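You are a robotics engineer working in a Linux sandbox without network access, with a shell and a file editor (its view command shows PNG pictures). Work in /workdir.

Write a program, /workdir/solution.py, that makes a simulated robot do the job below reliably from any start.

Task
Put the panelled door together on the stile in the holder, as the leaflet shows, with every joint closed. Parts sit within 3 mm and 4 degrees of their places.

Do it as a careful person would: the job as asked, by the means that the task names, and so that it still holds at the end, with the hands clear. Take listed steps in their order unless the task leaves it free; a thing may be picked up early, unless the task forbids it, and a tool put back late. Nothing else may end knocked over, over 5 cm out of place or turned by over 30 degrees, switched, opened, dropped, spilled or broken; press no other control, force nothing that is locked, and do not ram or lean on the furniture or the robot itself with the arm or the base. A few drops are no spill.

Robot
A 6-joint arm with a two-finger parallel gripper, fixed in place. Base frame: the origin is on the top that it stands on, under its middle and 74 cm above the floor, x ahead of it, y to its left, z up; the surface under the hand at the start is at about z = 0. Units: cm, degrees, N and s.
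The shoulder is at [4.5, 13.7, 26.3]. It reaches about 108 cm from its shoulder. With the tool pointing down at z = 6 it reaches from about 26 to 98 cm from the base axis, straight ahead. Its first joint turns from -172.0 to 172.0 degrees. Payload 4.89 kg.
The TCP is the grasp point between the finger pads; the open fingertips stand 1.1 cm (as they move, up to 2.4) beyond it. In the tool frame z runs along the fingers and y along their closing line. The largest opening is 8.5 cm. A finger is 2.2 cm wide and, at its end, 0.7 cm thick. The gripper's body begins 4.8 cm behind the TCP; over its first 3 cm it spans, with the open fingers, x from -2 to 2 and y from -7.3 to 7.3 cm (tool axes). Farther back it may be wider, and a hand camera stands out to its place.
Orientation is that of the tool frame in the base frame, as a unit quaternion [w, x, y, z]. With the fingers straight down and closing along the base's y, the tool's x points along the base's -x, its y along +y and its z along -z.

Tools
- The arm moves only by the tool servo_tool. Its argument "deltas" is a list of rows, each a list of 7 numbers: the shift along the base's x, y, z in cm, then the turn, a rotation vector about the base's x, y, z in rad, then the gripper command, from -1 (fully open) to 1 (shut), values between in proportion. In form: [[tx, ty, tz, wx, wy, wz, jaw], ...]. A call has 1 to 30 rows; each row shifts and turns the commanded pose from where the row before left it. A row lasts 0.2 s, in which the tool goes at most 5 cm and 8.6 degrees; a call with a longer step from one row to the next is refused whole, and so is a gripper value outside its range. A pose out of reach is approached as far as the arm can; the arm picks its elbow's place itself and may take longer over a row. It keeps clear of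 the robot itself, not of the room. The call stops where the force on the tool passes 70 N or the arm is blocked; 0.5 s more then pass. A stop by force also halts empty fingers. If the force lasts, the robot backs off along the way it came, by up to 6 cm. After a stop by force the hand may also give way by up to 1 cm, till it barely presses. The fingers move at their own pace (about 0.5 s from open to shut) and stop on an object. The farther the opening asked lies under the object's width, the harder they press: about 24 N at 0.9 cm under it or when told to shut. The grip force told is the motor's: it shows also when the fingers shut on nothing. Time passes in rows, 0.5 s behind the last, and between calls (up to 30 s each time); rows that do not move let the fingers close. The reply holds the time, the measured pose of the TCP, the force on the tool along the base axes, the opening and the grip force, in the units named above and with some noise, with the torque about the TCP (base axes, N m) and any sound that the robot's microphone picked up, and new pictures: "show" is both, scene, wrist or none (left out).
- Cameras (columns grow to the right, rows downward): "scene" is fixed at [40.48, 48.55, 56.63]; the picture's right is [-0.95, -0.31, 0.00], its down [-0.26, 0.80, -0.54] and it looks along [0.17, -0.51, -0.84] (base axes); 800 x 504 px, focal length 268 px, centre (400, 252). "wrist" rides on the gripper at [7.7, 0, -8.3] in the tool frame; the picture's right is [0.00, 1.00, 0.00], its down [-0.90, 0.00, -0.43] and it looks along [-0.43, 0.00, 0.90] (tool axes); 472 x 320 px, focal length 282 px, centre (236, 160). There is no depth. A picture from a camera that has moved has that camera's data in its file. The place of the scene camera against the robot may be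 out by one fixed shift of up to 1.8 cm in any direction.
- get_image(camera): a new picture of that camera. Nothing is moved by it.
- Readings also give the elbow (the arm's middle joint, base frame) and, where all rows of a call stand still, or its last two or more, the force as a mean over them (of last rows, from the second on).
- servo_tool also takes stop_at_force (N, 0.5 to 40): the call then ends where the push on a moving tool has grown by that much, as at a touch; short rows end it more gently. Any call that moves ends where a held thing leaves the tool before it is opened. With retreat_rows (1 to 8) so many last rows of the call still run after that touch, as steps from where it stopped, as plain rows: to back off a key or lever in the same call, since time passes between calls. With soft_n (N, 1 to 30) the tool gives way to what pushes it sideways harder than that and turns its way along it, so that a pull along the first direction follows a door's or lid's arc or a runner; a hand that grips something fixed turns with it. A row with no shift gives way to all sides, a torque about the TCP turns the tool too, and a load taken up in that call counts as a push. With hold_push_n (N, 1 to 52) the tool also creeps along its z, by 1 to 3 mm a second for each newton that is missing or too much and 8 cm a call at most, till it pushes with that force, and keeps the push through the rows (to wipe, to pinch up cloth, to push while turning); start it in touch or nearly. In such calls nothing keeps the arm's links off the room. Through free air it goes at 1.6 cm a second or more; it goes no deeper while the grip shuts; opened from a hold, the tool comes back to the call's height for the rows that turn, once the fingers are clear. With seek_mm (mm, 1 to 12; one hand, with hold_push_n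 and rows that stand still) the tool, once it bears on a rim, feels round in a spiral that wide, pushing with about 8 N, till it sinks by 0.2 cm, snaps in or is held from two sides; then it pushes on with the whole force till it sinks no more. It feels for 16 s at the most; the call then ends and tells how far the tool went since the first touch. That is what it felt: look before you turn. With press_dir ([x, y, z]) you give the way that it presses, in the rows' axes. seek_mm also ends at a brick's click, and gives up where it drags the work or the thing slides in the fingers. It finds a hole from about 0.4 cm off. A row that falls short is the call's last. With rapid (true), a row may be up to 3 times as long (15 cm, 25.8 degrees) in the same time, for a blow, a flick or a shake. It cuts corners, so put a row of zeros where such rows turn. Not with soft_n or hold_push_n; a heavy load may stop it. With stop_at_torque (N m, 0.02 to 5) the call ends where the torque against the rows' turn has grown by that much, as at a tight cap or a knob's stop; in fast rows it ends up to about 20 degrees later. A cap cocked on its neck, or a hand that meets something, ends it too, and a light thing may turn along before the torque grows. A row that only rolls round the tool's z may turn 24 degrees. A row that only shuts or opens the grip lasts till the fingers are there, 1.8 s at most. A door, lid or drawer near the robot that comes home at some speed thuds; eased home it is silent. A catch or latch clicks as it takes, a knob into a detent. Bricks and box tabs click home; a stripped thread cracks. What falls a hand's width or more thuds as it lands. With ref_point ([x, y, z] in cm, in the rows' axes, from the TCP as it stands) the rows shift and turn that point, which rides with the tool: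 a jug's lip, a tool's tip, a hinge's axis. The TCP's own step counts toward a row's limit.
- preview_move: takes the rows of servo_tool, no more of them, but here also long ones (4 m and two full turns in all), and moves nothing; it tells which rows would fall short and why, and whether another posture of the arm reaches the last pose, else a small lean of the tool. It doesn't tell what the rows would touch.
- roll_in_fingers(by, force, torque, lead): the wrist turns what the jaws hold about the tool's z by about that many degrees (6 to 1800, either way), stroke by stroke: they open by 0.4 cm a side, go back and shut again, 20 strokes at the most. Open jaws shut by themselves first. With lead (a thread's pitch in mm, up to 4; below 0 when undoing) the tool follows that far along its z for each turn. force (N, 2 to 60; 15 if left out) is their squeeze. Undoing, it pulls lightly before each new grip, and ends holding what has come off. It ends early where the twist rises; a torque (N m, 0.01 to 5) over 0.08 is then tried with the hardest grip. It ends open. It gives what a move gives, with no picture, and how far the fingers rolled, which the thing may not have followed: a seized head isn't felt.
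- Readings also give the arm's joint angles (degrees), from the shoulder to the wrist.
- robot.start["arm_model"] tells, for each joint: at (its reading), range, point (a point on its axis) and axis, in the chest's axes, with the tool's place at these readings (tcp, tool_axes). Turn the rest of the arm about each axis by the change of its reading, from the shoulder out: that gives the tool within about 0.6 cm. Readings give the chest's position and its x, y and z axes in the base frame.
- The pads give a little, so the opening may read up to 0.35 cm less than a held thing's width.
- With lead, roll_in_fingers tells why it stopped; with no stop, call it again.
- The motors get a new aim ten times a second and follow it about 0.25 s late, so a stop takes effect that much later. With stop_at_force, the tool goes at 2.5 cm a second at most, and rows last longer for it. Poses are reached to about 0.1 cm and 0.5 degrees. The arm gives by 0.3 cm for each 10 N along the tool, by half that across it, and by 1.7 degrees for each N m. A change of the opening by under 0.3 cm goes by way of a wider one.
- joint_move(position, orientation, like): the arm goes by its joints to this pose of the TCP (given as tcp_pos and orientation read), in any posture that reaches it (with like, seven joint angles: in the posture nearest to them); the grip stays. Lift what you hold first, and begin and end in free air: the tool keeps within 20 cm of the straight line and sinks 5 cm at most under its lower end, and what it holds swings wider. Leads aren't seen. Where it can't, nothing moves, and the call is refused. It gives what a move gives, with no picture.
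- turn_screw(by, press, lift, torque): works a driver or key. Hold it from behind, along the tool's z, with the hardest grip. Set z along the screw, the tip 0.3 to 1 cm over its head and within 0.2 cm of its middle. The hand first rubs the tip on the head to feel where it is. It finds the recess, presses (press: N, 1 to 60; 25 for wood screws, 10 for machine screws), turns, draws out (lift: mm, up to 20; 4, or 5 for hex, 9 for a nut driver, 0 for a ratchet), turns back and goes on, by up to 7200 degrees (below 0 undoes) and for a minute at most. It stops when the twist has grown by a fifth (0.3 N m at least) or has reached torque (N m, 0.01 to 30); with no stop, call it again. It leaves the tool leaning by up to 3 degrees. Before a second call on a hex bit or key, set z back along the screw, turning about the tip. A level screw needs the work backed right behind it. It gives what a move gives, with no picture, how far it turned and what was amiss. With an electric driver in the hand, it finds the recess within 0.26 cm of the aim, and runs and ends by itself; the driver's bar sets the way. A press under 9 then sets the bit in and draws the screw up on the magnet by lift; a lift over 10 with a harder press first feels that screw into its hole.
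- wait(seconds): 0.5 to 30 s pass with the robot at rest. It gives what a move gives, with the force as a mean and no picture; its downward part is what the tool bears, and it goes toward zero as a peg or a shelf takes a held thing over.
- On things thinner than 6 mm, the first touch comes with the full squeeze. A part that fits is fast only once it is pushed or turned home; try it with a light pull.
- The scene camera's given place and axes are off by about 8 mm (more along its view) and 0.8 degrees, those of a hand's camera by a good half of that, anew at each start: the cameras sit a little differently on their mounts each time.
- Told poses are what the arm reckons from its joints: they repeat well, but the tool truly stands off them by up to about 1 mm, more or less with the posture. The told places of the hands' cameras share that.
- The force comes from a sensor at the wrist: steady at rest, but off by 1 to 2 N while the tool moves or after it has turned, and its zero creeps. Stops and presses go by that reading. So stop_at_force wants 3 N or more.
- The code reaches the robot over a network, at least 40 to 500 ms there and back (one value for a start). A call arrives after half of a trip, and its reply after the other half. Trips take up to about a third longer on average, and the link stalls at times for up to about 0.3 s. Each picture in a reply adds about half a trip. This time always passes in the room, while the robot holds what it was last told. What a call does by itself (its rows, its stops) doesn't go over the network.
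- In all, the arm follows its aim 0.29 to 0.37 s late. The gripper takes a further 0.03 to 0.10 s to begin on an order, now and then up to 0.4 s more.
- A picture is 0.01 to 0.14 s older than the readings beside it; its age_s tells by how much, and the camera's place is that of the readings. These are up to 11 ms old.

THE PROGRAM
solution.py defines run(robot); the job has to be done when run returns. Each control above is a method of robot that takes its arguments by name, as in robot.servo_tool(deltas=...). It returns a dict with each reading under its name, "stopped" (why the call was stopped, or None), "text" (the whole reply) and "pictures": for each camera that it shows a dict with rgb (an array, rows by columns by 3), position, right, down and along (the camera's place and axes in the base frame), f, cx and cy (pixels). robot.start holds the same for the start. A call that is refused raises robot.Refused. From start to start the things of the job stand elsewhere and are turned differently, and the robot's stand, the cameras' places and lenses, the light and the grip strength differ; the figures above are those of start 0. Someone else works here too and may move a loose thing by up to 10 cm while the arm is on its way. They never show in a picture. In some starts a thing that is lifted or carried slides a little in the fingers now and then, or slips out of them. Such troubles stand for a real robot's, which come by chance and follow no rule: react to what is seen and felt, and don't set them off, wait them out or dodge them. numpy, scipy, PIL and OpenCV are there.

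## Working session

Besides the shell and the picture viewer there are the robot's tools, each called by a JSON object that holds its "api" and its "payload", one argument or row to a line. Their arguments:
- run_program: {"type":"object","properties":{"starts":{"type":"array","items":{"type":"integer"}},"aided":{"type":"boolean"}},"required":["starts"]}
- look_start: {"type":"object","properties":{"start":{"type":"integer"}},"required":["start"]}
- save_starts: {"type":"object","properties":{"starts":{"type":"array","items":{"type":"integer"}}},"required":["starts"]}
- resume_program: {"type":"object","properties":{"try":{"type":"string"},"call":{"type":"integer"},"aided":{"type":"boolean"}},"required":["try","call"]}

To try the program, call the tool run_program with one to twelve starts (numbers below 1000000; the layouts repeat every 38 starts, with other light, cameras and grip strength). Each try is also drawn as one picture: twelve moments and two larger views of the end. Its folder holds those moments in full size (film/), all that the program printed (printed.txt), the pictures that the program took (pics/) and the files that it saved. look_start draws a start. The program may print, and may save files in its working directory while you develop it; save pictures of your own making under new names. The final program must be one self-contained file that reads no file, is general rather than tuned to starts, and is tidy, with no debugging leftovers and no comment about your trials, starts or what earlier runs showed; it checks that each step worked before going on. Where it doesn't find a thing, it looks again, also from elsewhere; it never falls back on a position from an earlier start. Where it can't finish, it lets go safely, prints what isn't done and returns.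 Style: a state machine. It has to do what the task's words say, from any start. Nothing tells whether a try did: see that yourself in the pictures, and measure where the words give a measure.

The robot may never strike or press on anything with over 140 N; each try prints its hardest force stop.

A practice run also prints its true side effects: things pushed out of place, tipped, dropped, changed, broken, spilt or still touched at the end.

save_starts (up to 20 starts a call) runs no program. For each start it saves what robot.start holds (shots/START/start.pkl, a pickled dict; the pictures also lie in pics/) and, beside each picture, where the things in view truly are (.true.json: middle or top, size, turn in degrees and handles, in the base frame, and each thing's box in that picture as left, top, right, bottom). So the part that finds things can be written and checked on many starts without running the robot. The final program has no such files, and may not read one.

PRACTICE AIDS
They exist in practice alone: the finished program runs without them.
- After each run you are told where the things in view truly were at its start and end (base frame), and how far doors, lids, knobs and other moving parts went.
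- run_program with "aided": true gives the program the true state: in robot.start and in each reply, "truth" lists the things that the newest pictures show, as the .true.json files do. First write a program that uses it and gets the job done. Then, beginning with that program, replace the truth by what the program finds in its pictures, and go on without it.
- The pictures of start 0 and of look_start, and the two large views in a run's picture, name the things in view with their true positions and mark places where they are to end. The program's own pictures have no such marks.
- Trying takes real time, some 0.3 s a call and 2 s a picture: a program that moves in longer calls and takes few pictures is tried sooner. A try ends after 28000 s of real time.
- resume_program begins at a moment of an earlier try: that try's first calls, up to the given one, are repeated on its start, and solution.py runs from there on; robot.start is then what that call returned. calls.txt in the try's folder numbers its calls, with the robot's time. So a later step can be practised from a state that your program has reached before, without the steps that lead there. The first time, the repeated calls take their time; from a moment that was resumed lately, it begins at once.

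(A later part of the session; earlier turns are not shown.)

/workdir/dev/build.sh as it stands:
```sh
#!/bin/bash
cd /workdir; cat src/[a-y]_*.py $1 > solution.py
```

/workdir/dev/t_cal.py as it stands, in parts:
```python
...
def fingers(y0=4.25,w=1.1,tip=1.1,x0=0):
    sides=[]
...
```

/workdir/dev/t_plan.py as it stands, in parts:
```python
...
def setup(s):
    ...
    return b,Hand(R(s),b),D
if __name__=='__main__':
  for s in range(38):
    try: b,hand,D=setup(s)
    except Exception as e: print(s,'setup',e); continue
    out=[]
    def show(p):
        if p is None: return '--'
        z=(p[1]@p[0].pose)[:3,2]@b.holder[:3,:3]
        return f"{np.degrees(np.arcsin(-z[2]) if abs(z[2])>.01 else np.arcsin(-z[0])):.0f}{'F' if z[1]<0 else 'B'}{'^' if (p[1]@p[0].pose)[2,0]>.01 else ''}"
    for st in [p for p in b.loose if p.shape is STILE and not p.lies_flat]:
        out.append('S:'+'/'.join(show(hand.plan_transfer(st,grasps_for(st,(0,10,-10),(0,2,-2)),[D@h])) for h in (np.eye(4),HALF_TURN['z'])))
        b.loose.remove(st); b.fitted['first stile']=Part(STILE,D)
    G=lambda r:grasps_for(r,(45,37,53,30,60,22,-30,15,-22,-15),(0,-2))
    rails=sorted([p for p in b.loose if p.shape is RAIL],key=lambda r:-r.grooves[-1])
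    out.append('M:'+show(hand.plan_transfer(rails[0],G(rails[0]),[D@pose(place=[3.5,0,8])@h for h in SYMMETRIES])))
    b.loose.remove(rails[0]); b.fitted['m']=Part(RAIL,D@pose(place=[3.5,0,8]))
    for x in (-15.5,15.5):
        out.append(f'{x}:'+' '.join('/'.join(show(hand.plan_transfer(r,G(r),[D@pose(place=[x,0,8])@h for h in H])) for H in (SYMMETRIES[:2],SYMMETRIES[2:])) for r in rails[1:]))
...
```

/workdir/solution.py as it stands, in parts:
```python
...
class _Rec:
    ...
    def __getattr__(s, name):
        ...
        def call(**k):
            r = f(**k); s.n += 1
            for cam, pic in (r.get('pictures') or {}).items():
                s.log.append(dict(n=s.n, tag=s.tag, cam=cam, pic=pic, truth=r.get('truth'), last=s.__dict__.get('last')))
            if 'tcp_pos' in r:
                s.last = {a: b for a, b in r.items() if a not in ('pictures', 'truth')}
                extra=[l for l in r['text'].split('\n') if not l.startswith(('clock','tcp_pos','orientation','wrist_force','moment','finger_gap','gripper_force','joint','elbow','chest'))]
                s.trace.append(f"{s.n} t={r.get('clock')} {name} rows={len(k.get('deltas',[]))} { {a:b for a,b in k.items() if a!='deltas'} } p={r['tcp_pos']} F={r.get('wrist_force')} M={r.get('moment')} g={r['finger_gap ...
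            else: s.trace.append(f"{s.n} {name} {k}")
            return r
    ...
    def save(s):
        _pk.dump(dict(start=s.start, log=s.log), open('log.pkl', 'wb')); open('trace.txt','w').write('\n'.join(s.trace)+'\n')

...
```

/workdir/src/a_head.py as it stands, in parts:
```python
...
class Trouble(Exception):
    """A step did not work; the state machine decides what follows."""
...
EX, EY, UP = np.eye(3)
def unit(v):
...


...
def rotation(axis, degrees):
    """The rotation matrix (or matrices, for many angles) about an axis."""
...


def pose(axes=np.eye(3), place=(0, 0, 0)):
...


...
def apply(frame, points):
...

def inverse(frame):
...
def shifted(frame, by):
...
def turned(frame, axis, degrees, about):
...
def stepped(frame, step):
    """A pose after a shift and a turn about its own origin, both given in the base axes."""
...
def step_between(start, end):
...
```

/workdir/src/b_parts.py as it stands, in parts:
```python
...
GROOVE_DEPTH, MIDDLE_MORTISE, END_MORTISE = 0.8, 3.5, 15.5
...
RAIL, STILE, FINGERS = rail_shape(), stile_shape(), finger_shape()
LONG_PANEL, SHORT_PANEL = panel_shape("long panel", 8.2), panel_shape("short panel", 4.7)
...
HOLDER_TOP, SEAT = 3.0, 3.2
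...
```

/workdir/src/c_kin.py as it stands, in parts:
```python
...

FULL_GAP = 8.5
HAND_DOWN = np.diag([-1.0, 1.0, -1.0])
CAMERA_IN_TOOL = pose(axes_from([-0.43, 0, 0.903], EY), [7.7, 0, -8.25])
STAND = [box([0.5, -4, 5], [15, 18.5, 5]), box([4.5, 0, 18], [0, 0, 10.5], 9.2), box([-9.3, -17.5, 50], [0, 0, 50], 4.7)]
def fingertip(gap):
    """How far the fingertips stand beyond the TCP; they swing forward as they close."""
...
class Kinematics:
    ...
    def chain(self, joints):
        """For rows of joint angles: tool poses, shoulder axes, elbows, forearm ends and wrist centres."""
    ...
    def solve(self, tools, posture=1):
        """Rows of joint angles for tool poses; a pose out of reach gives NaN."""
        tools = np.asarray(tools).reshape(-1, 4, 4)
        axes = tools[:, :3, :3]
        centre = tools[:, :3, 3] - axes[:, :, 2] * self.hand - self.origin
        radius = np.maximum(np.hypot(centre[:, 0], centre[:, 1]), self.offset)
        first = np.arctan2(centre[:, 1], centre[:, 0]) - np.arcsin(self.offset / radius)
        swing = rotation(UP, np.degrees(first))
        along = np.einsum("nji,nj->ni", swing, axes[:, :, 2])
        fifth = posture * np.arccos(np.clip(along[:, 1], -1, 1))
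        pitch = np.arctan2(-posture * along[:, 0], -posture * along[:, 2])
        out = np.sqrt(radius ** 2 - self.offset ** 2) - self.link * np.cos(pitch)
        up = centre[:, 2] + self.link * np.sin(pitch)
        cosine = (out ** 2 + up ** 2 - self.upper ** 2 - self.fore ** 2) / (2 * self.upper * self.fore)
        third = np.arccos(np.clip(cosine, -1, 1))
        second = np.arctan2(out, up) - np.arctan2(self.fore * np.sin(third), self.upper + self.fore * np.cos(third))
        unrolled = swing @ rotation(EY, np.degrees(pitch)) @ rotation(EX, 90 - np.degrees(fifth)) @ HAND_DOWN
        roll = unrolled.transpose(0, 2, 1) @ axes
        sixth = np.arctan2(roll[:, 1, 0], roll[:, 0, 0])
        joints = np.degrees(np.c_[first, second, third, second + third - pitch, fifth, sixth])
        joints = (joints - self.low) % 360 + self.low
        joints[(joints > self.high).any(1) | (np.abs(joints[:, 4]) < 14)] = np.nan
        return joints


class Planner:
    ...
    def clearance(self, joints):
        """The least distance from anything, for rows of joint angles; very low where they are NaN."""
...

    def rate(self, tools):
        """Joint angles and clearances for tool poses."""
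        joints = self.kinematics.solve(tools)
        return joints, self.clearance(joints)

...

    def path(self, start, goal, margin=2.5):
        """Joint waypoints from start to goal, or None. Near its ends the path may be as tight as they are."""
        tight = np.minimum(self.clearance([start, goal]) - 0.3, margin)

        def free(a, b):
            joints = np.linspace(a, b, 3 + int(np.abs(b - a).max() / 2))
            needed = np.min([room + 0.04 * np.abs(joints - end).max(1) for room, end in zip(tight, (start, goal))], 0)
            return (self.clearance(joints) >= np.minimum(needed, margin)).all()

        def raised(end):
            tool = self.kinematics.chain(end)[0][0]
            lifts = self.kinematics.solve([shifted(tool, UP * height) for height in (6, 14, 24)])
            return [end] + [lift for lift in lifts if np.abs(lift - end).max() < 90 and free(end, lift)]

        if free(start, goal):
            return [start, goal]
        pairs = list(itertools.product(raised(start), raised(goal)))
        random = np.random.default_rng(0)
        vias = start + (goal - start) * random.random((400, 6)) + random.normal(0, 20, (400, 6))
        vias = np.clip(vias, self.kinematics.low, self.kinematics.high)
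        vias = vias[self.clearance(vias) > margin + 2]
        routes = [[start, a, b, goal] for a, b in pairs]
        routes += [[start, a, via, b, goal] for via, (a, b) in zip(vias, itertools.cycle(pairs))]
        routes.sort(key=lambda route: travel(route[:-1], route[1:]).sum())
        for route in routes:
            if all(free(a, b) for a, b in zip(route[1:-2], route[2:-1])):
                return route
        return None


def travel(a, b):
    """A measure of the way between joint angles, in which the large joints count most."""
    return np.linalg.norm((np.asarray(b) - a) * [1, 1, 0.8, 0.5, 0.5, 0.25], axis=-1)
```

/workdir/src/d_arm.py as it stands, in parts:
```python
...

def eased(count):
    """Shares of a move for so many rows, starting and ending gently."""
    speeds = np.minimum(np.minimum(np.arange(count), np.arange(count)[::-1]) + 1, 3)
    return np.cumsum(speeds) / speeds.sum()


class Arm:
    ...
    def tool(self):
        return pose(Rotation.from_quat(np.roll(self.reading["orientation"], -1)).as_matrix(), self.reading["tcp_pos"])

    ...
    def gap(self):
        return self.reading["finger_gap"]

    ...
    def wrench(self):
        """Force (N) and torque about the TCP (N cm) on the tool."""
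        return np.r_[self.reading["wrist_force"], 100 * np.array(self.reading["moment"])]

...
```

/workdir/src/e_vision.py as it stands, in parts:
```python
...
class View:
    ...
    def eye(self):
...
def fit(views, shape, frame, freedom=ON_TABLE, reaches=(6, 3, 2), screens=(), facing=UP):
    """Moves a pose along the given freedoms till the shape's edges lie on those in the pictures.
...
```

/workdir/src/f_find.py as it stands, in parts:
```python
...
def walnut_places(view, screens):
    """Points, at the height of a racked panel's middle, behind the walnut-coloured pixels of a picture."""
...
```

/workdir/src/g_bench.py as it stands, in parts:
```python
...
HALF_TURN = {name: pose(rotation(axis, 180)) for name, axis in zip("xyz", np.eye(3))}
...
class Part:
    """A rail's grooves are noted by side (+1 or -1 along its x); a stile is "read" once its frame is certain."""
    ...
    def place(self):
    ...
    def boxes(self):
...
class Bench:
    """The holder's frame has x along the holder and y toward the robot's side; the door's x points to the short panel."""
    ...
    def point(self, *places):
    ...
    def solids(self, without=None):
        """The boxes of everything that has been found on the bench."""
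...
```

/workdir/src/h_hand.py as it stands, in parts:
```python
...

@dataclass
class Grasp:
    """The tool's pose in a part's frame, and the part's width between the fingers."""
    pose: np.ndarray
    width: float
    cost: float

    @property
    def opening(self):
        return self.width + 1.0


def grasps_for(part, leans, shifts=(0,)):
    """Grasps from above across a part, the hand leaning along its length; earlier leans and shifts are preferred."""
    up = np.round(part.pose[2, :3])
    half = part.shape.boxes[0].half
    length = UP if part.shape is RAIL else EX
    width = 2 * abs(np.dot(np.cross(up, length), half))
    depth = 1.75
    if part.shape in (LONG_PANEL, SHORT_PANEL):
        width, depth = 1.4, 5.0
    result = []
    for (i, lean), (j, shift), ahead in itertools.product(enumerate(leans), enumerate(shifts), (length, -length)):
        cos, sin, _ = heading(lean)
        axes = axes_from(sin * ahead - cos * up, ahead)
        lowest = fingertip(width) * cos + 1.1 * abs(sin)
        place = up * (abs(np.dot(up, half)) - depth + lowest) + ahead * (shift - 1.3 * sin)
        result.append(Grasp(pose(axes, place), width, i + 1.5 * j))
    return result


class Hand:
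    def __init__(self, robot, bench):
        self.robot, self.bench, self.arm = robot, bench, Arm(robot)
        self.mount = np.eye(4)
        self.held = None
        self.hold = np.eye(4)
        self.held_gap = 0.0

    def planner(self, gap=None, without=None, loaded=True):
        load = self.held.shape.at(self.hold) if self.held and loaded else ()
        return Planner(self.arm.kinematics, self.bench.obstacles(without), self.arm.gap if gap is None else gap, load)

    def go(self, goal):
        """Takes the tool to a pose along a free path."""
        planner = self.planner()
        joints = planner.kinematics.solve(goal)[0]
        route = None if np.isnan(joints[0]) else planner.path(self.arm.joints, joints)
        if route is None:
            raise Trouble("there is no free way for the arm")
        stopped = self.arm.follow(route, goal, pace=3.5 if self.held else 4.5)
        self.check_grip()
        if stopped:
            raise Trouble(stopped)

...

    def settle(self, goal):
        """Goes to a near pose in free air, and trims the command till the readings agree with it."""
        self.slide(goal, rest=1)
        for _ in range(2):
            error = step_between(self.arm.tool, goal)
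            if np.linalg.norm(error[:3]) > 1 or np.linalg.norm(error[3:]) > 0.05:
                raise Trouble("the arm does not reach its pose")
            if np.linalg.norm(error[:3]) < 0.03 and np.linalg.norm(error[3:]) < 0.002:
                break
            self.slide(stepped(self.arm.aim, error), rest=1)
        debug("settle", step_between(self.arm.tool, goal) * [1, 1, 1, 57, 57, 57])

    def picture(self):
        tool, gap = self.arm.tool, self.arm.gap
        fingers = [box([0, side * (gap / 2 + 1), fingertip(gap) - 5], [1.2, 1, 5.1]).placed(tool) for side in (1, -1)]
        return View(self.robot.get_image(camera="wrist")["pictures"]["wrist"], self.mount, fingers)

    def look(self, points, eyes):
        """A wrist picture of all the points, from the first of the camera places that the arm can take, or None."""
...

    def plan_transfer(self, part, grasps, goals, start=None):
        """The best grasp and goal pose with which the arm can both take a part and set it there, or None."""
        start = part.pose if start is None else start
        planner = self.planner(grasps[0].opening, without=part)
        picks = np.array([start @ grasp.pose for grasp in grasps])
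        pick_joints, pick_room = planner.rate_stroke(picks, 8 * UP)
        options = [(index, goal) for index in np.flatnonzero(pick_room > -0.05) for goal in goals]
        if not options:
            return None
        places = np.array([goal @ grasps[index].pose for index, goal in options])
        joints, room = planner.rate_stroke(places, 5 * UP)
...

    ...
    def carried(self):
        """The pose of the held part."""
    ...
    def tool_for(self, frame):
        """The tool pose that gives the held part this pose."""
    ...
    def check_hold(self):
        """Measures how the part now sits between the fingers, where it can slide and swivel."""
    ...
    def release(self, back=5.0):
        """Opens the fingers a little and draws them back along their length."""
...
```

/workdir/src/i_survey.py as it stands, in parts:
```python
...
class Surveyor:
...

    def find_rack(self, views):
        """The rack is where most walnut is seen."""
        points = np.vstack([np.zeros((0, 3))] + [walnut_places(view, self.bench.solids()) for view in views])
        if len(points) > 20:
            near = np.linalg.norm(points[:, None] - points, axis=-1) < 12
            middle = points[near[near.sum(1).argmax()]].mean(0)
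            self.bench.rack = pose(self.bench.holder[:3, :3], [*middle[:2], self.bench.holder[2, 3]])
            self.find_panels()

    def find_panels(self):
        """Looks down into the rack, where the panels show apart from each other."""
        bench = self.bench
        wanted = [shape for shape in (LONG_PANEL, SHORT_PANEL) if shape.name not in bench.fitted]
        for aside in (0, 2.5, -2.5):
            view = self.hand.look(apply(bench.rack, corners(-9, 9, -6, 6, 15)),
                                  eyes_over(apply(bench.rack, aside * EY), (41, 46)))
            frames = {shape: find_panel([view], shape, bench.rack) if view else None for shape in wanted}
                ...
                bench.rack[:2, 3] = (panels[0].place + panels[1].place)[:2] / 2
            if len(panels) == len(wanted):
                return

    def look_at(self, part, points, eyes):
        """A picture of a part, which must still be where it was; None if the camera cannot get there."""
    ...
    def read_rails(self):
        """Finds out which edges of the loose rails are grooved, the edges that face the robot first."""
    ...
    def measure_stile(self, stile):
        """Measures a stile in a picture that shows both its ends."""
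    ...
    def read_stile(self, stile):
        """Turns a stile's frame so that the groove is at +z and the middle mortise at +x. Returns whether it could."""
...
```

```bash
cd /workdir && python3 - <<'E'
s=open('src/c_kin.py').read()
a=s.index('    def rate(self, tools):'); b=s.index('    def path(self')
s=s[:a]+'''    def rate(self, tools, posture=1):
        """Joint angles and clearances for tool poses."""
        joints = self.kinematics.solve(tools, posture)
        return joints, self.clearance(joints)

    def rate_strokes(self, tools, strokes, posture=1):
        """Like rate, with the least clearance on straight moves from each pose; tries the other posture if need be."""
        joints, least = self.rate(tools, posture)
        strokes = [np.broadcast_to(stroke, (len(tools), 3)) for stroke in strokes]
        for stroke in strokes:
            before = joints
            for share in (0.2, 0.5, 1.0):
                moved = tools.copy()
                moved[:, :3, 3] += share * stroke
                after = self.kinematics.solve(moved, posture)
                after[(least < -1) | (np.abs(after - before).max(1) > 45)] = np.nan
                before, least = after, np.minimum(least, self.clearance(after))
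        tight = least < 0
        if posture > 0 and tight.any():
            joints[tight], least[tight] = self.rate_strokes(tools[tight], [stroke[tight] for stroke in strokes], -1)
        return joints, least

'''+s[b:]
s=s.replace("for height in (6, 14, 24)])","for height in (6, 14, 24)], np.sign(end[4]))")
s=s.replace("vias = vias[self.clearance(vias) > margin + 2]","vias = vias[(self.clearance(vias) > margin) & (np.abs(vias[:, 4]) > STRAIGHT_WRIST)]")
s=s.replace("(np.abs(joints[:, 4]) < 14)","(np.abs(joints[:, 4]) < STRAIGHT_WRIST)")
s=s.replace("FULL_GAP = 8.5\n","FULL_GAP = 8.5\nSTRAIGHT_WRIST = 14\n")
s=s.replace("margin=2.5","margin=2.0")
s=s.replace('''def travel(a, b):''','''def strain(joints):
    """A cost for rows of joint angles: the unusual posture and wrist joints near their ends count."""
    fifth, sixth = np.abs(joints[:, 4:]).T
    return 6 * (joints[:, 4] < 0) + np.maximum(fifth - 155, 0) / 3 + np.maximum(sixth - 165, 0)


def travel(a, b):''')
open('src/c_kin.py','w').write(s)

s=open('src/d_arm.py').read()
a=s.index('    @property\n    def wrench')
s=s[:a]+'''    @property
    def torque(self):
        """The torque (N cm) about the wrist's sensor, where the force reading's drift does not enter it."""
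        return 100 * np.array(self.reading["moment"]) + np.cross(SENSOR_BACK * self.tool[:3, 2], self.reading["wrist_force"])

    def call(self, control, goal, **arguments):
        try:
            self.reading = control(**arguments)
        except self.robot.Refused as refusal:
            raise Trouble(f"a move was refused: {refusal}") from refusal
        self.aim = self.tool if self.reading["stopped"] else goal
        return self.reading["stopped"]

    def send(self, poses, **options):
        """Goes through the poses, one a row. Returns why the arm stopped short, or None."""
        for first in range(0, len(poses), 30):
            chunk = list(poses[first:first + 30])
            rows = [[*step_between(a, b).tolist(), self.jaw] for a, b in zip([self.aim] + chunk, chunk)]
            if self.call(self.robot.servo_tool, chunk[-1], deltas=rows, **options):
                break
        return self.reading["stopped"]

    def line(self, goal, pace=2.0, rest=0, **options):
        """Goes straight to a pose at so many cm a row. Returns why the arm stopped short, or None."""
        return self.send(between(self.aim, goal, pace) + [goal] * rest, **options)

    def touch(self, shift, force, pace):
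        """Shifts the tool till it meets something, which it then rests against. Returns whether it did."""
        start, way = self.aim, unit(shift)
        stopped = self.line(shifted(start, shift), pace, stop_at_force=force)
        if stopped:
            self.aim = shifted(start, way * np.dot(self.tool[:3, 3] - start[:3, 3], way))
        return bool(stopped)

    def follow(self, route, pace):
        """Goes through joint waypoints; by a joint move where the wrist is straight. Returns why it stopped, or None."""
        rows = []
        for a, b in zip(route, route[1:]):
            for count in itertools.count(1 + int(np.abs(b - a).max() / (2.2 * pace))):
                joints = a + np.outer(np.r_[0, eased(count)], b - a)
                tools = self.kinematics.chain(joints)[0]
                steps = np.array([step_between(*pair) for pair in zip(tools, tools[1:])])
                if np.linalg.norm(steps.reshape(-1, 2, 3) * [[1], [34]], axis=2).max() < pace:
                    rows.extend(joints[1:])
                    break
        self.aim, crossing = self.tool, False
        for straight, group in itertools.groupby(rows + rows[-1:], lambda row: abs(row[4]) < STRAIGHT_WRIST):
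            joints = np.array(list(group))
            tools = self.kinematics.chain(joints)[0]
            if not straight and (crossing and self.swing(tools[0], joints[0]) or self.send(tools)):
                break
            crossing = straight
        return self.reading["stopped"]

    def swing(self, goal, joints):
        quaternion = np.roll(Rotation.from_matrix(goal[:3, :3]).as_quat(), 1)
        return self.call(self.robot.joint_move, goal, position=goal[:3, 3].tolist(), orientation=quaternion.tolist(),
                         like=np.insert(joints, 2, 0).tolist())

    def set_gap(self, gap):
        self.jaw = float(np.clip(1 - 2 * gap / FULL_GAP, -1, 1))

    def open_to(self, gap):
        self.set_gap(gap)
        self.send([self.aim] * 4)

    def relax(self):
        """Lets the tool give way till nothing strains it."""
        self.send([self.aim] * 8, soft_n=2)
        self.aim = self.tool


'''
s=s.replace('''def eased(count):''','''SENSOR_BACK = 14.0


def between(start, end, pace):
    """Poses, one a row, on the straight way from start to end."""
    step = step_between(start, end)
    count = 1 + int(max(np.linalg.norm(step[:3]) / pace, np.linalg.norm(step[3:]) / min(0.1, pace / 12)))
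    return [stepped(start, step * (row + 1) / count) for row in range(count)]


def eased(count):''')
open('src/d_arm.py','w').write(s)

s=open('src/h_hand.py').read()
s=s.replace('''def grasps_for(''','''@dataclass
class Plan:
    """How a part is taken and where it is set, with the arm's posture at both places."""
    grasp: Grasp
    goal: np.ndarray
    taking: int
    setting: int
    cost: float


def grasps_for(''')
a=s.index('    def go(self, goal):'); b=s.index('    def settle(')
s=s[:a]+'''    def check(self, stopped):
        """Raises Trouble if the held part is gone or a move stopped short."""
        if self.held and abs(self.arm.gap - self.held_gap) > 0.5:
            name, self.held = self.held.shape.name, None
            raise Trouble(f"the {name} slipped out of the fingers")
        if stopped:
            raise Trouble(stopped)

    def go(self, goal, posture=1):
        """Takes the tool to a pose along a free path."""
        planner = self.planner()
        joints = planner.kinematics.solve(goal, posture)[0]
        route = None if np.isnan(joints[0]) else planner.path(self.arm.joints, joints)
        if route is None:
            raise Trouble("there is no free way for the arm")
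        self.check(self.arm.follow(route, pace=3.5 if self.held else 4.2))

    def slide(self, goal, pace=1.5, **options):
        """A straight move that must not meet anything."""
        self.check(self.arm.line(goal, pace, **options))

    def shift(self, by, pace=1.5, **options):
        self.slide(shifted(self.arm.aim, by), pace, **options)

    def touch(self, shift, force, pace=0.12):
        """A slow straight move that ends at a touch. Returns whether there was one."""
        touched = self.arm.touch(shift, force, pace)
        self.check(None)
        return touched

'''+s[b:]
a=s.index('    def plan_transfer('); b=s.index('    @property\n    def carried')
s=s[:a]+'''    def plan_transfer(self, part, grasps, goals, stroke, start=None):
        """The best Plan to take a part and to lower it over a stroke (from, to) above one of the goals, or None."""
        planner = self.planner(grasps[0].opening, without=part)
        picks = np.array([(part.pose if start is None else start) @ grasp.pose for grasp in grasps])
        pick_joints, pick_room = planner.rate_strokes(picks, [APPROACH * UP])
        options = [(index, goal) for index in np.flatnonzero(pick_room >= 0) for goal in goals]
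        if not options:
            return None
        chosen = [index for index, _ in options]
        places = np.array([shifted(goal, stroke[1] * UP) @ grasps[index].pose for index, goal in options])
        joints, room = planner.rate_strokes(places, [(stroke[0] - stroke[1]) * UP, -5 * places[:, :3, 2]])
        cost = np.array([grasps[index].cost for index in chosen]) + travel(pick_joints[chosen], joints) / 60
        cost += strain(joints) + strain(pick_joints[chosen])
        cost[(room < 0) | (places[:, 2, 2] > 0.05)] = np.inf
        best = cost.argmin()
        index, goal = options[best]
        plan = Plan(grasps[index], goal, np.sign(pick_joints[index, 4]), np.sign(joints[best, 4]), cost[best])
        return plan if np.isfinite(plan.cost) else None

    def take(self, part, plan):
        """Looks once more at a part from just above, grips it and lifts it."""
        grasp = plan.grasp
        self.go(shifted(part.pose @ grasp.pose, APPROACH * UP), plan.taking)
        if part.shape.tone == "light":
            frame, support, _ = fit([self.picture()], part.shape, part.pose, screens=self.bench.solids(part))
            debug("last look", support, step_between(part.pose, frame) * [1, 1, 1, 57, 57, 57])
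            if support < 0.6:
                raise Trouble(f"the {part.shape.name} is no longer where it was seen")
            part.pose = frame
        goal = part.pose @ grasp.pose
        self.arm.open_to(grasp.opening)
        self.settle(shifted(goal, (2.5 if part.shape.tone == "light" else 6) * UP))
        debug("before", self.picture() and 0)
        self.shift((goal[2, 3] - self.arm.tool[2, 3]) * UP, pace=0.3, stop_at_force=6)
        self.arm.open_to(grasp.width + 0.1)
        self.arm.open_to(0)
        debug("gripped", self.arm.gap, step_between(self.arm.tool, goal) * [1, 1, 1, 57, 57, 57])
        if not -0.5 < self.arm.gap - grasp.width < 0.25:
            raise Trouble(f"the fingers did not close on the {part.shape.name}")
        error = step_between(inverse(grasp.pose), inverse(self.arm.tool) @ part.pose)
        self.hold = stepped(inverse(grasp.pose), error * [1, 0, 1, 0, 1, 0])
        self.held, self.held_gap = part, self.arm.gap
        self.bench.loose.remove(part)
        self.check_hold()
        self.shift(2 * UP, pace=0.5)
        self.shift((APPROACH - 2) * UP)
        self.check_hold()

'''+s[b:]
s=s.replace("@dataclass\nclass Grasp:","APPROACH = 7.5\n\n\n@dataclass\nclass Grasp:")
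s=s.replace('''        debug("settle", step_between(self.arm.tool, goal) * [1, 1, 1, 57, 57, 57])\n''','')
open('src/h_hand.py','w').write(s)
E
cat > src/j_join.py <<'E'
# ---------------------------------------------------------------------------------------------
# Making the joints, by touch
# ---------------------------------------------------------------------------------------------

TENON = 2.0
SLOT_DEPTH = HOLDER_TOP + 2 - SEAT


def to_and_fro(step, count):
    """0, +step, -step, +2 step, -2 step and so on."""
    return [0.0] + [side * step * n for n in range(1, count + 1) for side in (1, -1)]


class Joiner:
    """Lowers the held part into its place. Heights are those of the part above its seat."""

    def __init__(self, hand, plan):
        self.hand, self.arm, self.plan, self.goal = hand, hand.arm, plan, plan.goal
        self.along, self.through = hand.bench.holder[:3, :2].T

    @property
    def height(self):
        return self.hand.carried[2, 3] - self.goal[2, 3]

    def hover(self, frame):
        """Carries the part to a pose, and allows for how it then sits in the fingers."""
        self.hand.go(self.hand.tool_for(shifted(frame, 2 * UP)), self.plan.setting)
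        self.hand.check_hold()
        self.hand.settle(self.hand.tool_for(frame))

    def sink(self, height, force, pace=0.12):
        """Lowers the part to a height unless it meets something. Returns whether it got there."""
        self.hand.touch((height - self.height) * UP, force, pace)
        debug_join(self, "sink", height)
        return self.height < height + 0.25

    def feel_in(self, height, force, offsets):
        """Tries offsets (along, through, twist) from where the part hangs till it sinks to a height."""
        start, middle = self.arm.tool, self.hand.carried[:3, 3]
        for along, through, twist in offsets:
            if along or through or twist:
                self.hand.settle(shifted(turned(start, UP, twist, middle), along * self.along + through * self.through))
            if self.sink(height, force):
                return
            self.hand.shift((start[2, 3] - self.arm.tool[2, 3]) * UP)
        raise Trouble(f"the {self.hand.held.shape.name} does not find its way in")

    def seat(self, force):
        """Pushes the part home, giving way to the joint wherever it binds."""
        for _ in range(6):
            before = self.height
            self.sink(-0.04 * force - 0.4, force, pace=0.2)
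            self.arm.relax()
            if self.height < 0.08 or before - self.height < 0.03:
                break
        if abs(self.height) > 0.35:
            raise Trouble(f"the {self.hand.held.shape.name} does not go home")

    def first_stile(self):
        """One end goes in first, wiped across the slot till it drops; the rest follows like a scissor blade."""
        hand, foot = self.hand, self.goal[:3, 3] + 17.5 * self.along - 2 * UP
        tilted = shifted(turned(self.goal, self.through, 4, foot), -0.7 * self.along)
        self.hover(shifted(tilted, (SLOT_DEPTH + 0.5) * UP))
        start, free = self.arm.aim, self.arm.torque
        corners = [shifted(start, 0.3 * (-1) ** n * self.through * (0 < n < 8) - 0.15 * n * UP) for n in range(9)]
        hand.check(self.arm.send([row for a, b in zip(corners, corners[1:]) for row in between(a, b, 0.1)]))
        debug_join(self, "wiped", (self.arm.torque - free) @ self.through)
        if abs(np.dot(self.arm.torque - free, self.through)) > 25:
            raise Trouble("the stile's end does not drop into the holder")
        hand.touch(-0.7 * UP, 4)
        hand.touch(1.6 * self.along, 4, pace=0.08)
        debug_join(self, "wall", 0)
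        foot = hand.carried[:3, 3] + foot - self.goal[:3, 3] - 1.2 * UP
        hand.slide(turned(shifted(self.arm.aim, 0.08 * self.along), self.through, -4, foot), pace=0.06)
        debug_join(self, "level", (self.arm.torque - free) @ self.through)
        self.seat(15)
        hand.release()

    def rail(self):
        """The tenon first finds the groove, then the mortise in the groove's floor."""
        inward = -0.15 * np.sign(np.dot(self.goal[:3, 3] - self.hand.bench.holder[:3, 3], self.along))
        self.hover(shifted(self.goal, (TENON + 0.4) * UP + inward * self.along))
        self.feel_in(TENON - 0.55, 8, [(0, through, 0) for through in to_and_fro(0.15, 5)])
        self.feel_in(TENON - GROOVE_DEPTH - 0.6, 10, [(along - inward, 0, 0) for along in to_and_fro(0.12, 2)])
        self.seat(20)
        self.hand.release()

    def panel(self):
        """The panel passes between the rails' upper tenons, finds both grooves and slides down them."""
        shoulders = 12 + GROOVE_DEPTH
        self.hover(shifted(self.goal, (shoulders + TENON + 0.5) * UP))
        self.feel_in(shoulders + 0.4, 4, [(along, 0, 0) for along in to_and_fro(0.25, 4)])
        self.feel_in(shoulders - 0.6, 6, self.across(self.hand.held.shape.boxes[0].half[0]))
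        self.seat(12)
        self.hand.release(7)

    def closing_stile(self):
        """The stile is hung on the three tenons, as deep as the finger under it allows."""
        hand = self.hand
        self.hover(shifted(self.goal, (TENON + 0.4) * UP))
        self.feel_in(TENON - 0.6, 8, self.across(END_MORTISE))
        away = -np.sign(np.dot(self.arm.tool[:3, 2], self.through)) * self.through
        self.arm.set_gap(hand.held_gap + 0.5)
        hand.held = None
        hand.shift(0.2 * UP, rest=4)
        hand.shift(2.5 * away, pace=0.2)
        hand.slide(self.arm.aim @ pose(place=-3 * UP))

    @staticmethod
    def across(half_length):
        """Offsets that move both ends of a part through the door, each for itself; the small ones first."""
        ends = sorted(itertools.product(to_and_fro(0.15, 2), repeat=2), key=lambda pair: np.hypot(*pair))
        return [(0, (a + b) / 2, np.degrees((a - b) / 2 / half_length)) for a, b in ends]


E
cat > src/k_job.py <<'E'
# ---------------------------------------------------------------------------------------------
# The job
# ---------------------------------------------------------------------------------------------

@dataclass
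class Step:
    """One part of the leaflet: its place and turns in the door's frame, the stroke down to it, and how it is joined."""
    name: str
    shape: Shape
    place: tuple
    turns: str
    stroke: tuple
    join: callable

    def goals(self, door):
        return [door @ pose(place=self.place) @ HALF_TURN.get(turn, np.eye(4)) for turn in self.turns]


STEPS = [
    Step("first stile", STILE, (0, 0, 0), "-", (6, 0), Joiner.first_stile),
    Step("middle rail", RAIL, (MIDDLE_MORTISE, 0, 8), "-xyz", (5, 0), Joiner.rail),
    Step("end rail by the short panel", RAIL, (END_MORTISE, 0, 8), "yz", (5, 0), Joiner.rail),
    Step("end rail by the long panel", RAIL, (-END_MORTISE, 0, 8), "-x", (5, 0), Joiner.rail),
    Step("long panel", LONG_PANEL, (-6, 0, 7.95), "-z", (17.5, 0), Joiner.panel),
    Step("short panel", SHORT_PANEL, (9.5, 0, 7.95), "-z", (17.5, 0), Joiner.panel),
    Step("closing stile", STILE, (0, 0, 16), "x", (5, 2.2), Joiner.closing_stile),
]
PANEL_GRASPS = ((0, 15, -15, 22, 30), (0, 1.5))
GRASPS = {  # shape: leans and shifts
    RAIL: ((45, 37, 53, 30, 60, 22, 15, -30, -22, -15), (0, -2)),
    STILE: ((0, 15, -15, 30, -30, 38, 45, 52), (0, 2, -2, 5, -5, 8, -8)),
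    LONG_PANEL: PANEL_GRASPS,
    SHORT_PANEL: PANEL_GRASPS,
}


class Job:
    """A state machine. Each state is a method that returns the next one; Trouble leads to recover."""

    def __init__(self, robot):
        self.bench = Bench()
        self.hand = Hand(robot, self.bench)
        self.surveyor = Surveyor(self.hand)
        self.step = self.part = self.plan = None
        self.troubles = 0
        self.closed = False

    def run(self):
        state = self.find_holder
        while state:
            debug_state(self, state)
            try:
                state = state()
            except Trouble as trouble:
                print(f"{state.__name__}: {trouble}")
                debug("TROUBLE", trouble)
                self.troubles += 1
                state = self.recover if self.troubles < 3 and not self.hand.held else None

    def find_holder(self):
        self.surveyor.find_holder()
        return self.survey

    def survey(self):
        self.surveyor.survey()
        return self.choose

    def choose(self):
        bench = self.bench
        if "first stile" in bench.fitted and bench.door is None:
            stile = bench.fitted["first stile"]
            if not self.surveyor.read_stile(stile):
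                raise Trouble("the stile in the holder cannot be read")
            self.surveyor.measure_stile(stile)
            bench.door = stile.pose
        self.step = next((step for step in STEPS if step.name not in bench.fitted), None)
        if self.step is None:
            return self.press
        door = bench.door if bench.door is not None else shifted(bench.holder @ HALF_TURN["z"], SEAT * UP)
        options = [(part, self.hand.plan_transfer(part, grasps_for(part, *GRASPS[part.shape]), self.step.goals(door), self.step.stroke))
                   for part in self.candidates()]
        options = [option for option in options if option[1]]
        if not options:
            raise Trouble(f"no plan for the {self.step.name}")
        self.part, self.plan = min(options, key=lambda option: option[1].cost)
        return self.take

    def candidates(self):
        step, surveyor = self.step, self.surveyor
        if step.shape is RAIL:
            rails = [rail for rail in surveyor.read_rails() if rail.read]
            for rail in rails:
                if not rail.grooves[1]:
                    rail.pose, rail.grooves = rail.pose @ HALF_TURN["y"], {1: True, -1: False}
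            return [rail for rail in rails if rail.grooves[-1] == (step.name == "middle rail")]
        if step.shape is STILE:
            stiles = sorted((part for part in self.bench.loose if part.shape is STILE), key=lambda part: part.lies_flat)
            return [stile for stile in stiles[:1] if surveyor.read_stile(stile) and surveyor.measure_stile(stile)]
        surveyor.find_panels()
        return [part for part in self.bench.loose if part.shape is step.shape]

    def take(self):
        self.hand.take(self.part, self.plan)
        return self.join

    def join(self):
        self.step.join(Joiner(self.hand, self.plan))
        self.part.pose = self.plan.goal
        self.bench.fitted[self.step.name] = self.part
        self.troubles = 0
        return self.choose

    def press(self):
        hand, arm, door = self.hand, self.hand.arm, self.bench.door
        self.bench.fitted["closing stile"].pose[2, 3] += TENON
        debug("look", hand.look(apply(door, corners(-18, 18, -1, 1, 18) + corners(-18, 18, -1, 1, 2)), self.bench.point([0, 30, 30], [0, 25, 40], [-10, 25, 40])) and 0)
        arm.open_to(0)
        for x, force in ((0, 10), (MIDDLE_MORTISE, 30), (END_MORTISE, 30), (-END_MORTISE, 30)):
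            tools = np.array([door @ pose(rotation(UP, turn) @ HAND_DOWN, [x, 0, 21.5 + fingertip(0)]) for turn in (0, 180)])
            joints, room = hand.planner().rate(tools)
            hand.go(tools[np.nanargmin(travel(arm.joints, joints) + 1000 * (room < 0))])
            hand.touch(-5 * UP, force, pace=0.2)
            debug("press", x, arm.tool[2, 3] - fingertip(0) - door[2, 3] - 18)
            hand.shift(4 * UP)
        return None

    def recover(self):
        self.hand.arm.open_to(min(self.hand.arm.gap + 1, FULL_GAP))
        self.hand.shift(max(12 - self.hand.arm.aim[2, 3], 0) * UP)
        return self.survey if self.bench.holder is not None else self.find_holder


def run(robot):
    Job(robot).run()
E
python3 - <<'E'
s=open('/workdir/src/i_survey.py').read()
a=s.index('    def find_rack('); b=s.index('    def find_panels(')
s=s[:a]+'''    def find_rack(self, views):
        """The rack is where most walnut is seen on the bench."""
        bench = self.bench
        points = np.vstack([np.zeros((0, 3))] + [walnut_places(view, bench.solids()) for view in views])
        points = points[(np.abs(apply(inverse(bench.holder), points)[:, :2]) < [55, 22]).all(1)]
        for _ in range(3):
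            if len(points) < 20:
                break
            near = np.linalg.norm(points[:, None] - points, axis=-1) < 12
            crowd = near[near.sum(1).argmax()]
            bench.rack = pose(bench.holder[:3, :3], [*points[crowd].mean(0)[:2], bench.holder[2, 3]])
            if self.find_panels():
                return
            points, bench.rack = points[~crowd], None

'''+s[b:]
s=s.replace('''            if len(panels) == len(wanted):
                return
''','''            if len(panels) == len(wanted):
                break
        return bool(panels)
''')
open('/workdir/src/i_survey.py','w').write(s)
E
cat > dev/rec.py <<'E'

import pickle as _pk, time as _time
class _Rec:
    def __init__(s, robot):
        s._r = robot; s.start = robot.start; s.Refused = robot.Refused; s.log = []; s.n = 0; s.tag=''; s.trace=[]; s.job=None; s.truth=robot.start.get('truth'); s.last=robot.start
    def __getattr__(s, name):
        f = getattr(s._r, name)
        def call(**k):
            r = f(**k); s.n += 1; s.truth=r.get('truth'); h=s.job.hand if s.job else None
            for cam, pic in (r.get('pictures') or {}).items():
                s.log.append(dict(n=s.n, tag=s.tag, cam=cam, pic=pic, truth=r.get('truth'), last={a:b for a,b in s.last.items() if a!='pictures'},
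                    **(dict(mount=h.mount,hold=h.hold.copy(),held=h.held and h.held.shape.name,holder=h.bench.holder,door=h.bench.door,part=s.job.part and s.job.part.pose.copy()) if h else {})))
            if 'tcp_pos' in r:
                s.last = {a: b for a, b in r.items() if a not in ('pictures', 'truth')}
                extra=[l.replace('the force on the tool changed by as much as was asked','force').split('; the commanded')[0] for l in r['text'].split('\n') if not l.startswith(('clock','tcp_pos','orientation','wrist_force','moment','finger_gap','gripper_force','joint','elbow','chest','mean force'))]
                tr=''
                if h and h.held and s.truth:
                    T=pose(Rotation.from_quat(np.roll(r["orientation"],-1)).as_matrix(),r["tcp_pos"]); c=(T@h.hold)[:3,3]
                    t=min(s.truth,key=lambda t:np.linalg.norm(c-t['centre'])); tr=f"true-mine(tool)={((t['centre']-c)@T[:3,:3]).round(2).tolist()} y{t['yaw']} t{t['tilt']} z{t['foot_top_z']}"
                s.trace.append(f"{s.n} t={r.get('clock')} {name[:5]} {len(k.get('deltas',[]))} {[b for a,b in k.items() if a not in ('deltas','position','orientation','like')]} p={r['tcp_pos']} F={r.get('wrist_force')} M={r.get('moment')} g={r['finger_gap']}/{r['gripper_force']} {extra or ''} {tr}".replace(', ',','))
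                if any('heard' in e or 'left' in e for e in extra): debug('EVENT',extra)
            else: s.trace.append(f"{s.n} {name} {k}")
            return r
        return call
    def save(s):
        _pk.dump(dict(start=s.start, log=s.log), open('log.pkl', 'wb')); open('trace.txt','w').write('\n'.join(s.trace)+'\n')
E
cat > dev/dbg.py <<'E'

_L=[]; _R=[None]
def debug(*a):
    f=lambda v: str(np.round(np.asarray(v,float),2).tolist()).replace(', ',',').replace('-0.0,','0,').replace('0.0,','0,') if isinstance(v,(np.ndarray,float,np.floating)) else v
    _L.append(f"[{_R[0].n if _R[0] else 0}] "+' '.join(str(f(v)) for v in a))
    if _R[0] is None: print(_L[-1])
def _near(hand):
    T=_R[0].truth; c=hand.carried[:3,3]
    return min(T,key=lambda t:np.linalg.norm(c-t['centre'])) if T else None
def debug_truth(hand):
    t=_near(hand)
    if t: debug('  true-mine(tool)',(t['centre']-hand.carried[:3,3])@hand.arm.tool[:3,:3],t['yaw'],t['tilt'])
def debug_join(j,tag,v):
    e=step_between(j.goal,j.hand.carried); R=j.hand.bench.holder[:3,:3]; t=_near(j.hand)
    debug(tag,v,'off',e[:3]@R,np.degrees(e[3:])@R,*(['true',(t['centre']-j.goal[:3,3])@R,t['tilt']] if t else []))
def debug_state(job,state):
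    _R[0].job=job; _R[0].tag=state.__name__+' '+(job.step.name if job.step else ''); 
    debug('==',_R[0].tag,*([job.plan.cost,job.plan.taking,job.plan.setting,(job.plan.goal@job.plan.grasp.pose)[:3,2]@job.bench.holder[:3,:3]] if state.__name__=='take' else []))
def _finish(robot):
    robot.save(); open('debug.txt','w').write('\n'.join(_L)+'\n')
E
cat > dev/x_run.py <<'E'
def run(robot):
    robot=_R[0]=_Rec(robot)
    try: Job(robot).run()
    finally: _finish(robot)
E
cat > dev/b.sh <<'E'
#!/bin/bash
/workdir/dev/build.sh "dev/rec.py dev/dbg.py ${1:-dev/x_run.py}"; cd /workdir; python3 -c "import solution"
E
chmod +x dev/b.sh; dev/b.sh
python3 - <<'E'
s=open('/workdir/dev/t_plan.py').read()
s=s[:s.index("if __name__")]+'''if __name__=='__main__':
  for s in range(38):
    b,hand,D=setup(s); out=[]; t0=time.time()
    for st in STEPS:
        if st.name in b.fitted: continue
        c=[p for p in b.loose if p.shape is st.shape and (st.shape is not RAIL or p.grooves[-1]==(st.name=='middle rail'))]
        if st.shape is STILE: c=sorted(c,key=lambda p:p.lies_flat)[:1]
        if not c: out.append('?'); continue
        o=[(p,hand.plan_transfer(p,grasps_for(p,*GRASPS[p.shape]),st.goals(D),st.stroke)) for p in c]
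        p,pl=min(o,key=lambda x:x[1].cost if x[1] else 999)
        if pl:
            T=pl.goal@pl.grasp.pose; z=T[:3,2]@b.holder[:3,:3]
            out.append(f"{np.degrees(np.arcsin(-z[2]) if abs(z[2])>.01 else np.arcsin(-z[0])):.0f}{'F' if z[1]<-.1 else 'B' if z[1]>.1 else ''}{'^' if T[2,0]>.01 else ''}{'t'*int(pl.taking<0)}{'s'*int(pl.setting<0)}({pl.cost:.0f})")
        else: out.append('NONE')
        b.loose.remove(p); b.fitted[st.name]=Part(st.shape,st.goals(D)[0])
    print(s,*out,'%.1fs'%(time.time()-t0))
'''
open('/workdir/dev/t_plan.py','w').write(s)
E
python3 dev/t_plan.py
```

```text
0 45F(1) 45B(8) 45F(1) 75^(2) 75^t(9) 38F(6) 0.4s
1 90(0) 45F(1) 30B^(8) 45B(1) 90(1) 90t(8) 52F(8) 0.5s
2 45B(1) 53F(5) 37F(2) 90(1) 75^(2) 52F(8) 0.4s
3 NONE 45B(1) 60F(6) 53B(5) 90(1) 75^(2) 52F(8) 0.5s
4 45F(1) 30B^(9) 45B(1) 75^(2) 75^t(9) 38F(6) 0.5s
5 45F(1) 30B^(8) 45B(1) 75^(2) 75^t(9) 38F(6) 0.5s
6 45F(1) 30B^(8) 45B(1) 90(1) 75^t(9) 45F(7) 0.4s
7 90(1) 45B(1) 45B(5) 45B(1) 90(1) 60^(5) 45F(7) 0.6s
8 90(0) 45F(1) 45B(8) 45F(1) 75^(2) 75^t(9) 38F(6) 0.6s
9 90(0) 45B(1) 30F(4) 45B(1) 90(1) 68^(4) 45F(7) 0.6s
10 45B(1) 53F(5) 45B(1) 90(1) 75^(2) 45F(8) 0.4s
11 75(4) 45B(1) 45F(1) 45B(1) 90(1) 75^t(9) 30F(5) 0.5s
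12 90(0) 45F(1) 30B^(8) 45B(1) 75^(2) 75^t(9) 38F(6) 0.6s
13 45F(1) 30B^(8) 45B(1) 90(1) 75^t(9) 45F(7) 0.5s
14 90(1) 45B(1) 53F(5) 45B(1) 90(1) 75^(2) 52F(8) 0.6s
15 90(0) 45B(1) 30B^(8) 45B(1) 90(1) 75^t(9) 45F(7) 0.6s
16 45B(1) 53F(5) 45F(1) 90(1) 75^(2) 52F(8) 0.4s
17 45B(1) 45F(1) 45B(1) 90(1) 75^(2) 38F(7) 0.4s
18 NONE 45F(1) 30B^(8) 45B(1) 90(1) 90t(8) 52F(8) 0.5s
19 45B(1) 45F(1) 45B(1) 90(1) 75^(2) 38F(7) 0.4s
20 90(0) 45F(1) 45Fs(9) 45B(1) 90(1) 75^t(9) 45F(7) 0.6s
21 45F(1) 30B^(8) 45B(1) 90(1) 75^t(9) 45F(7) 0.5s
22 90(1) 45B(1) 53F(5) 45B(1) 90(1) 75^(2) 52F(8) 0.6s
23 45F(1) 60F(6) 53B(5) 90(1) 75^(2) 52F(8) 0.4s
24 90(1) 45B(1) 45F(1) 45B(1) 90(1) 75^(2) 38F(7) 0.6s
25 90(0) 45F(1) 45Fs(9) 45B(1) 75^(2) 75^t(9) 38F(6) 0.6s
26 45F(1) 30B^(8) 37F(2) 75^(2) 75^t(9) 38F(6) 0.4s
27 45B(1) 45F(1) 37F(3) 90(1) 75^(2) 38F(7) 0.5s
28 90(1) 45B(1) 45F(1) 45B(1) 90(1) 75^t(9) 30F(6) 0.6s
29 90(1) 45F(1) 53B(5) 45B(1) 90(1) 60^(5) 45F(7) 0.6s
30 90(1) 45B(1) 53F(6) 45B(1) 90(1) 75^(2) 52F(8) 0.6s
31 45B(1) 45F(1) 45B(1) 90(1) 75^(2) 38F(7) 0.4s
32 45B(1) 60F(6) 45F(1) 90(1) 75^(2) 52F(8) 0.4s
33 45F(1) 30B^(9) 45B(3) 90(1) 90t(8) 52F(8) 0.4s
34 90(0) 45B(1) 53F(5) 45B(1) 90(1) 75^(2) 52F(8) 0.6s
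35 37F(2) 30B^(8) 45B(1) 90(1) 75^t(9) 45F(7) 0.4s
36 45B(1) 45B(1) NONE 90(1) 90(1) -30F(4) 0.4s
37 45B(1) 45F(1) 45B(1) 90(1) 75^t(9) 30F(5) 0.4s
```

{"api": "run_program", "payload": {
  "starts": [0,1,2,7],
  "aided": true
}}

```text
start 0: the program ran to its end; ended at 202 s after 106 calls; force stops 0; side effects: door rail mid is still touched; picture: runs/014_start0/film.png
truly, at the start (base frame, cm): door stile middle [36.9, 22.9, 1.0], turned -151.0 degrees; end rail middle [63.3, 32.8, 1.0], turned -138.0 degrees; end rail middle [71.7, 47.9, 1.0], turned -160.0 degrees; twin-grooved rail middle [69.6, 37.1, 1.0], turned -136.0 degrees; long walnut panel middle [27.2, -14.5, 8.6], turned -135.0 degrees; short walnut panel middle [20.9, -8.1, 8.6], turned -135.0 degrees; door stile middle [47.4, 12.0, 3.2], turned -135.0 degrees; leaflet middle [79.5, 10.1, 13.3], turned -126.0 degrees
truly, at the end (base frame, cm): door stile middle [36.9, 22.9, 1.0], turned -151.0 degrees; end rail middle [63.3, 32.8, 1.0], turned -138.0 degrees; end rail middle [71.7, 47.9, 1.0], turned -160.0 degrees; twin-grooved rail middle [45.6, 9.1, 12.8], turned 45.0 degrees; long walnut panel middle [27.2, -14.5, 8.6], turned -135.0 degrees; door stile middle [47.4, 12.0, 3.2], turned -135.0 degrees; leaflet middle [79.5, 10.1, 13.3], turned -126.0 degrees
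join: the rail does not find its way in

start 1: the program ran to its end; ended at 365 s after 205 calls; force stops 0; side effects: door rail is still touched; picture: runs/014_start1/film.png
truly, at the start (base frame, cm): door stile middle [33.1, 7.2, 1.0], turned -121.0 degrees; end rail middle [55.5, 29.7, 1.0], turned -127.0 degrees; end rail middle [79.1, 36.8, 1.0], turned -167.0 degrees; twin-grooved rail middle [73.8, 27.6, 1.0], turned -133.0 degrees; long walnut panel middle [27.2, -21.6, 8.6], turned -135.0 degrees; short walnut panel middle [20.9, -15.2, 8.6], turned -135.0 degrees; door stile middle [48.8, -4.0, 2.0], turned -132.0 degrees; leaflet middle [82.9, 4.5, 13.3], turned -139.0 degrees
truly, at the end (base frame, cm): door stile middle [33.1, 7.2, 1.0], turned -121.0 degrees; end rail middle [36.5, -6.0, 11.2], turned 45.0 degrees; end rail middle [59.0, 15.0, 13.5], turned -135.0 degrees; twin-grooved rail middle [44.9, 2.5, 11.2], turned 45.0 degrees; long walnut panel middle [27.2, -21.6, 8.6], turned -135.0 degrees; short walnut panel middle [20.9, -15.2, 8.6], turned -135.0 degrees; door stile middle [47.4, 5.0, 3.2], turned -135.0 degrees; leaflet middle [82.9, 4.5, 13.3], turned -139.0 degrees
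join: the rail does not find its way in

start 2: the program ran to its end; ended at 432 s after 205 calls; force stops 0; side effects: door panel long is still touched; picture: runs/014_start2/film.png
truly, at the start (base frame, cm): door stile middle [43.4, -15.8, 1.0], turned -177.0 degrees; end rail middle [72.7, -18.7, 1.0], turned -170.0 degrees; end rail middle [91.9, -26.4, 1.0], turned 143.0 degrees; twin-grooved rail middle [80.7, -24.6, 1.0], turned 177.0 degrees; long walnut panel middle [14.0, -34.5, 8.6], turned -180.0 degrees; short walnut panel middle [14.0, -25.5, 8.6], turned -180.0 degrees; door stile middle [47.0, -30.0, 3.2], turned -180.0 degrees; leaflet middle [74.6, -51.3, 13.3], turned 178.0 degrees
truly, at the end (base frame, cm): door stile middle [43.4, -15.8, 1.0], turned -177.0 degrees; end rail middle [31.4, -19.9, 3.2], turned 0.0 degrees; end rail middle [62.5, -30.0, 11.2], turned -180.0 degrees; twin-grooved rail middle [43.5, -30.0, 11.2], turned 180.0 degrees; long walnut panel middle [52.9, -30.0, 11.2], turned -180.0 degrees; short walnut panel middle [14.0, -25.5, 8.6], turned -180.0 degrees; door stile middle [47.0, -30.0, 3.2], turned -180.0 degrees; leaflet middle [74.6, -51.3, 13.3], turned 178.0 degrees
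join: the long panel does not go home

start 7: the program ran to its end; ended at 347 s after 165 calls; force stops 0; side effects: door rail is still touched; picture: runs/014_start7/film.png
truly, at the start (base frame, cm): door stile middle [17.2, 37.2, 1.0], turned -105.0 degrees; end rail middle [27.1, 66.1, 1.0], turned -90.0 degrees; end rail middle [23.9, 85.2, 1.0], turned -83.0 degrees; twin-grooved rail middle [29.9, 72.8, 1.0], turned -94.0 degrees; long walnut panel middle [34.5, 9.0, 8.6], turned -90.0 degrees; short walnut panel middle [25.5, 9.0, 8.6], turned -90.0 degrees; door stile middle [39.1, 43.1, 2.0], turned 99.0 degrees; leaflet middle [55.4, 71.1, 13.3], turned -91.0 degrees
truly, at the end (base frame, cm): door stile middle [17.2, 37.2, 1.0], turned -105.0 degrees; end rail middle [30.0, 26.4, 11.2], turned 90.0 degrees; end rail middle [30.0, 57.4, 11.2], turned -90.0 degrees; twin-grooved rail middle [30.0, 38.4, 11.2], turned -90.0 degrees; long walnut panel middle [34.5, 9.0, 8.6], turned -90.0 degrees; short walnut panel middle [25.5, 9.0, 8.6], turned -90.0 degrees; door stile middle [30.0, 41.9, 3.2], turned -90.0 degrees; leaflet middle [55.4, 71.1, 13.3], turned -91.0 degrees
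join: the rail does not go home
```

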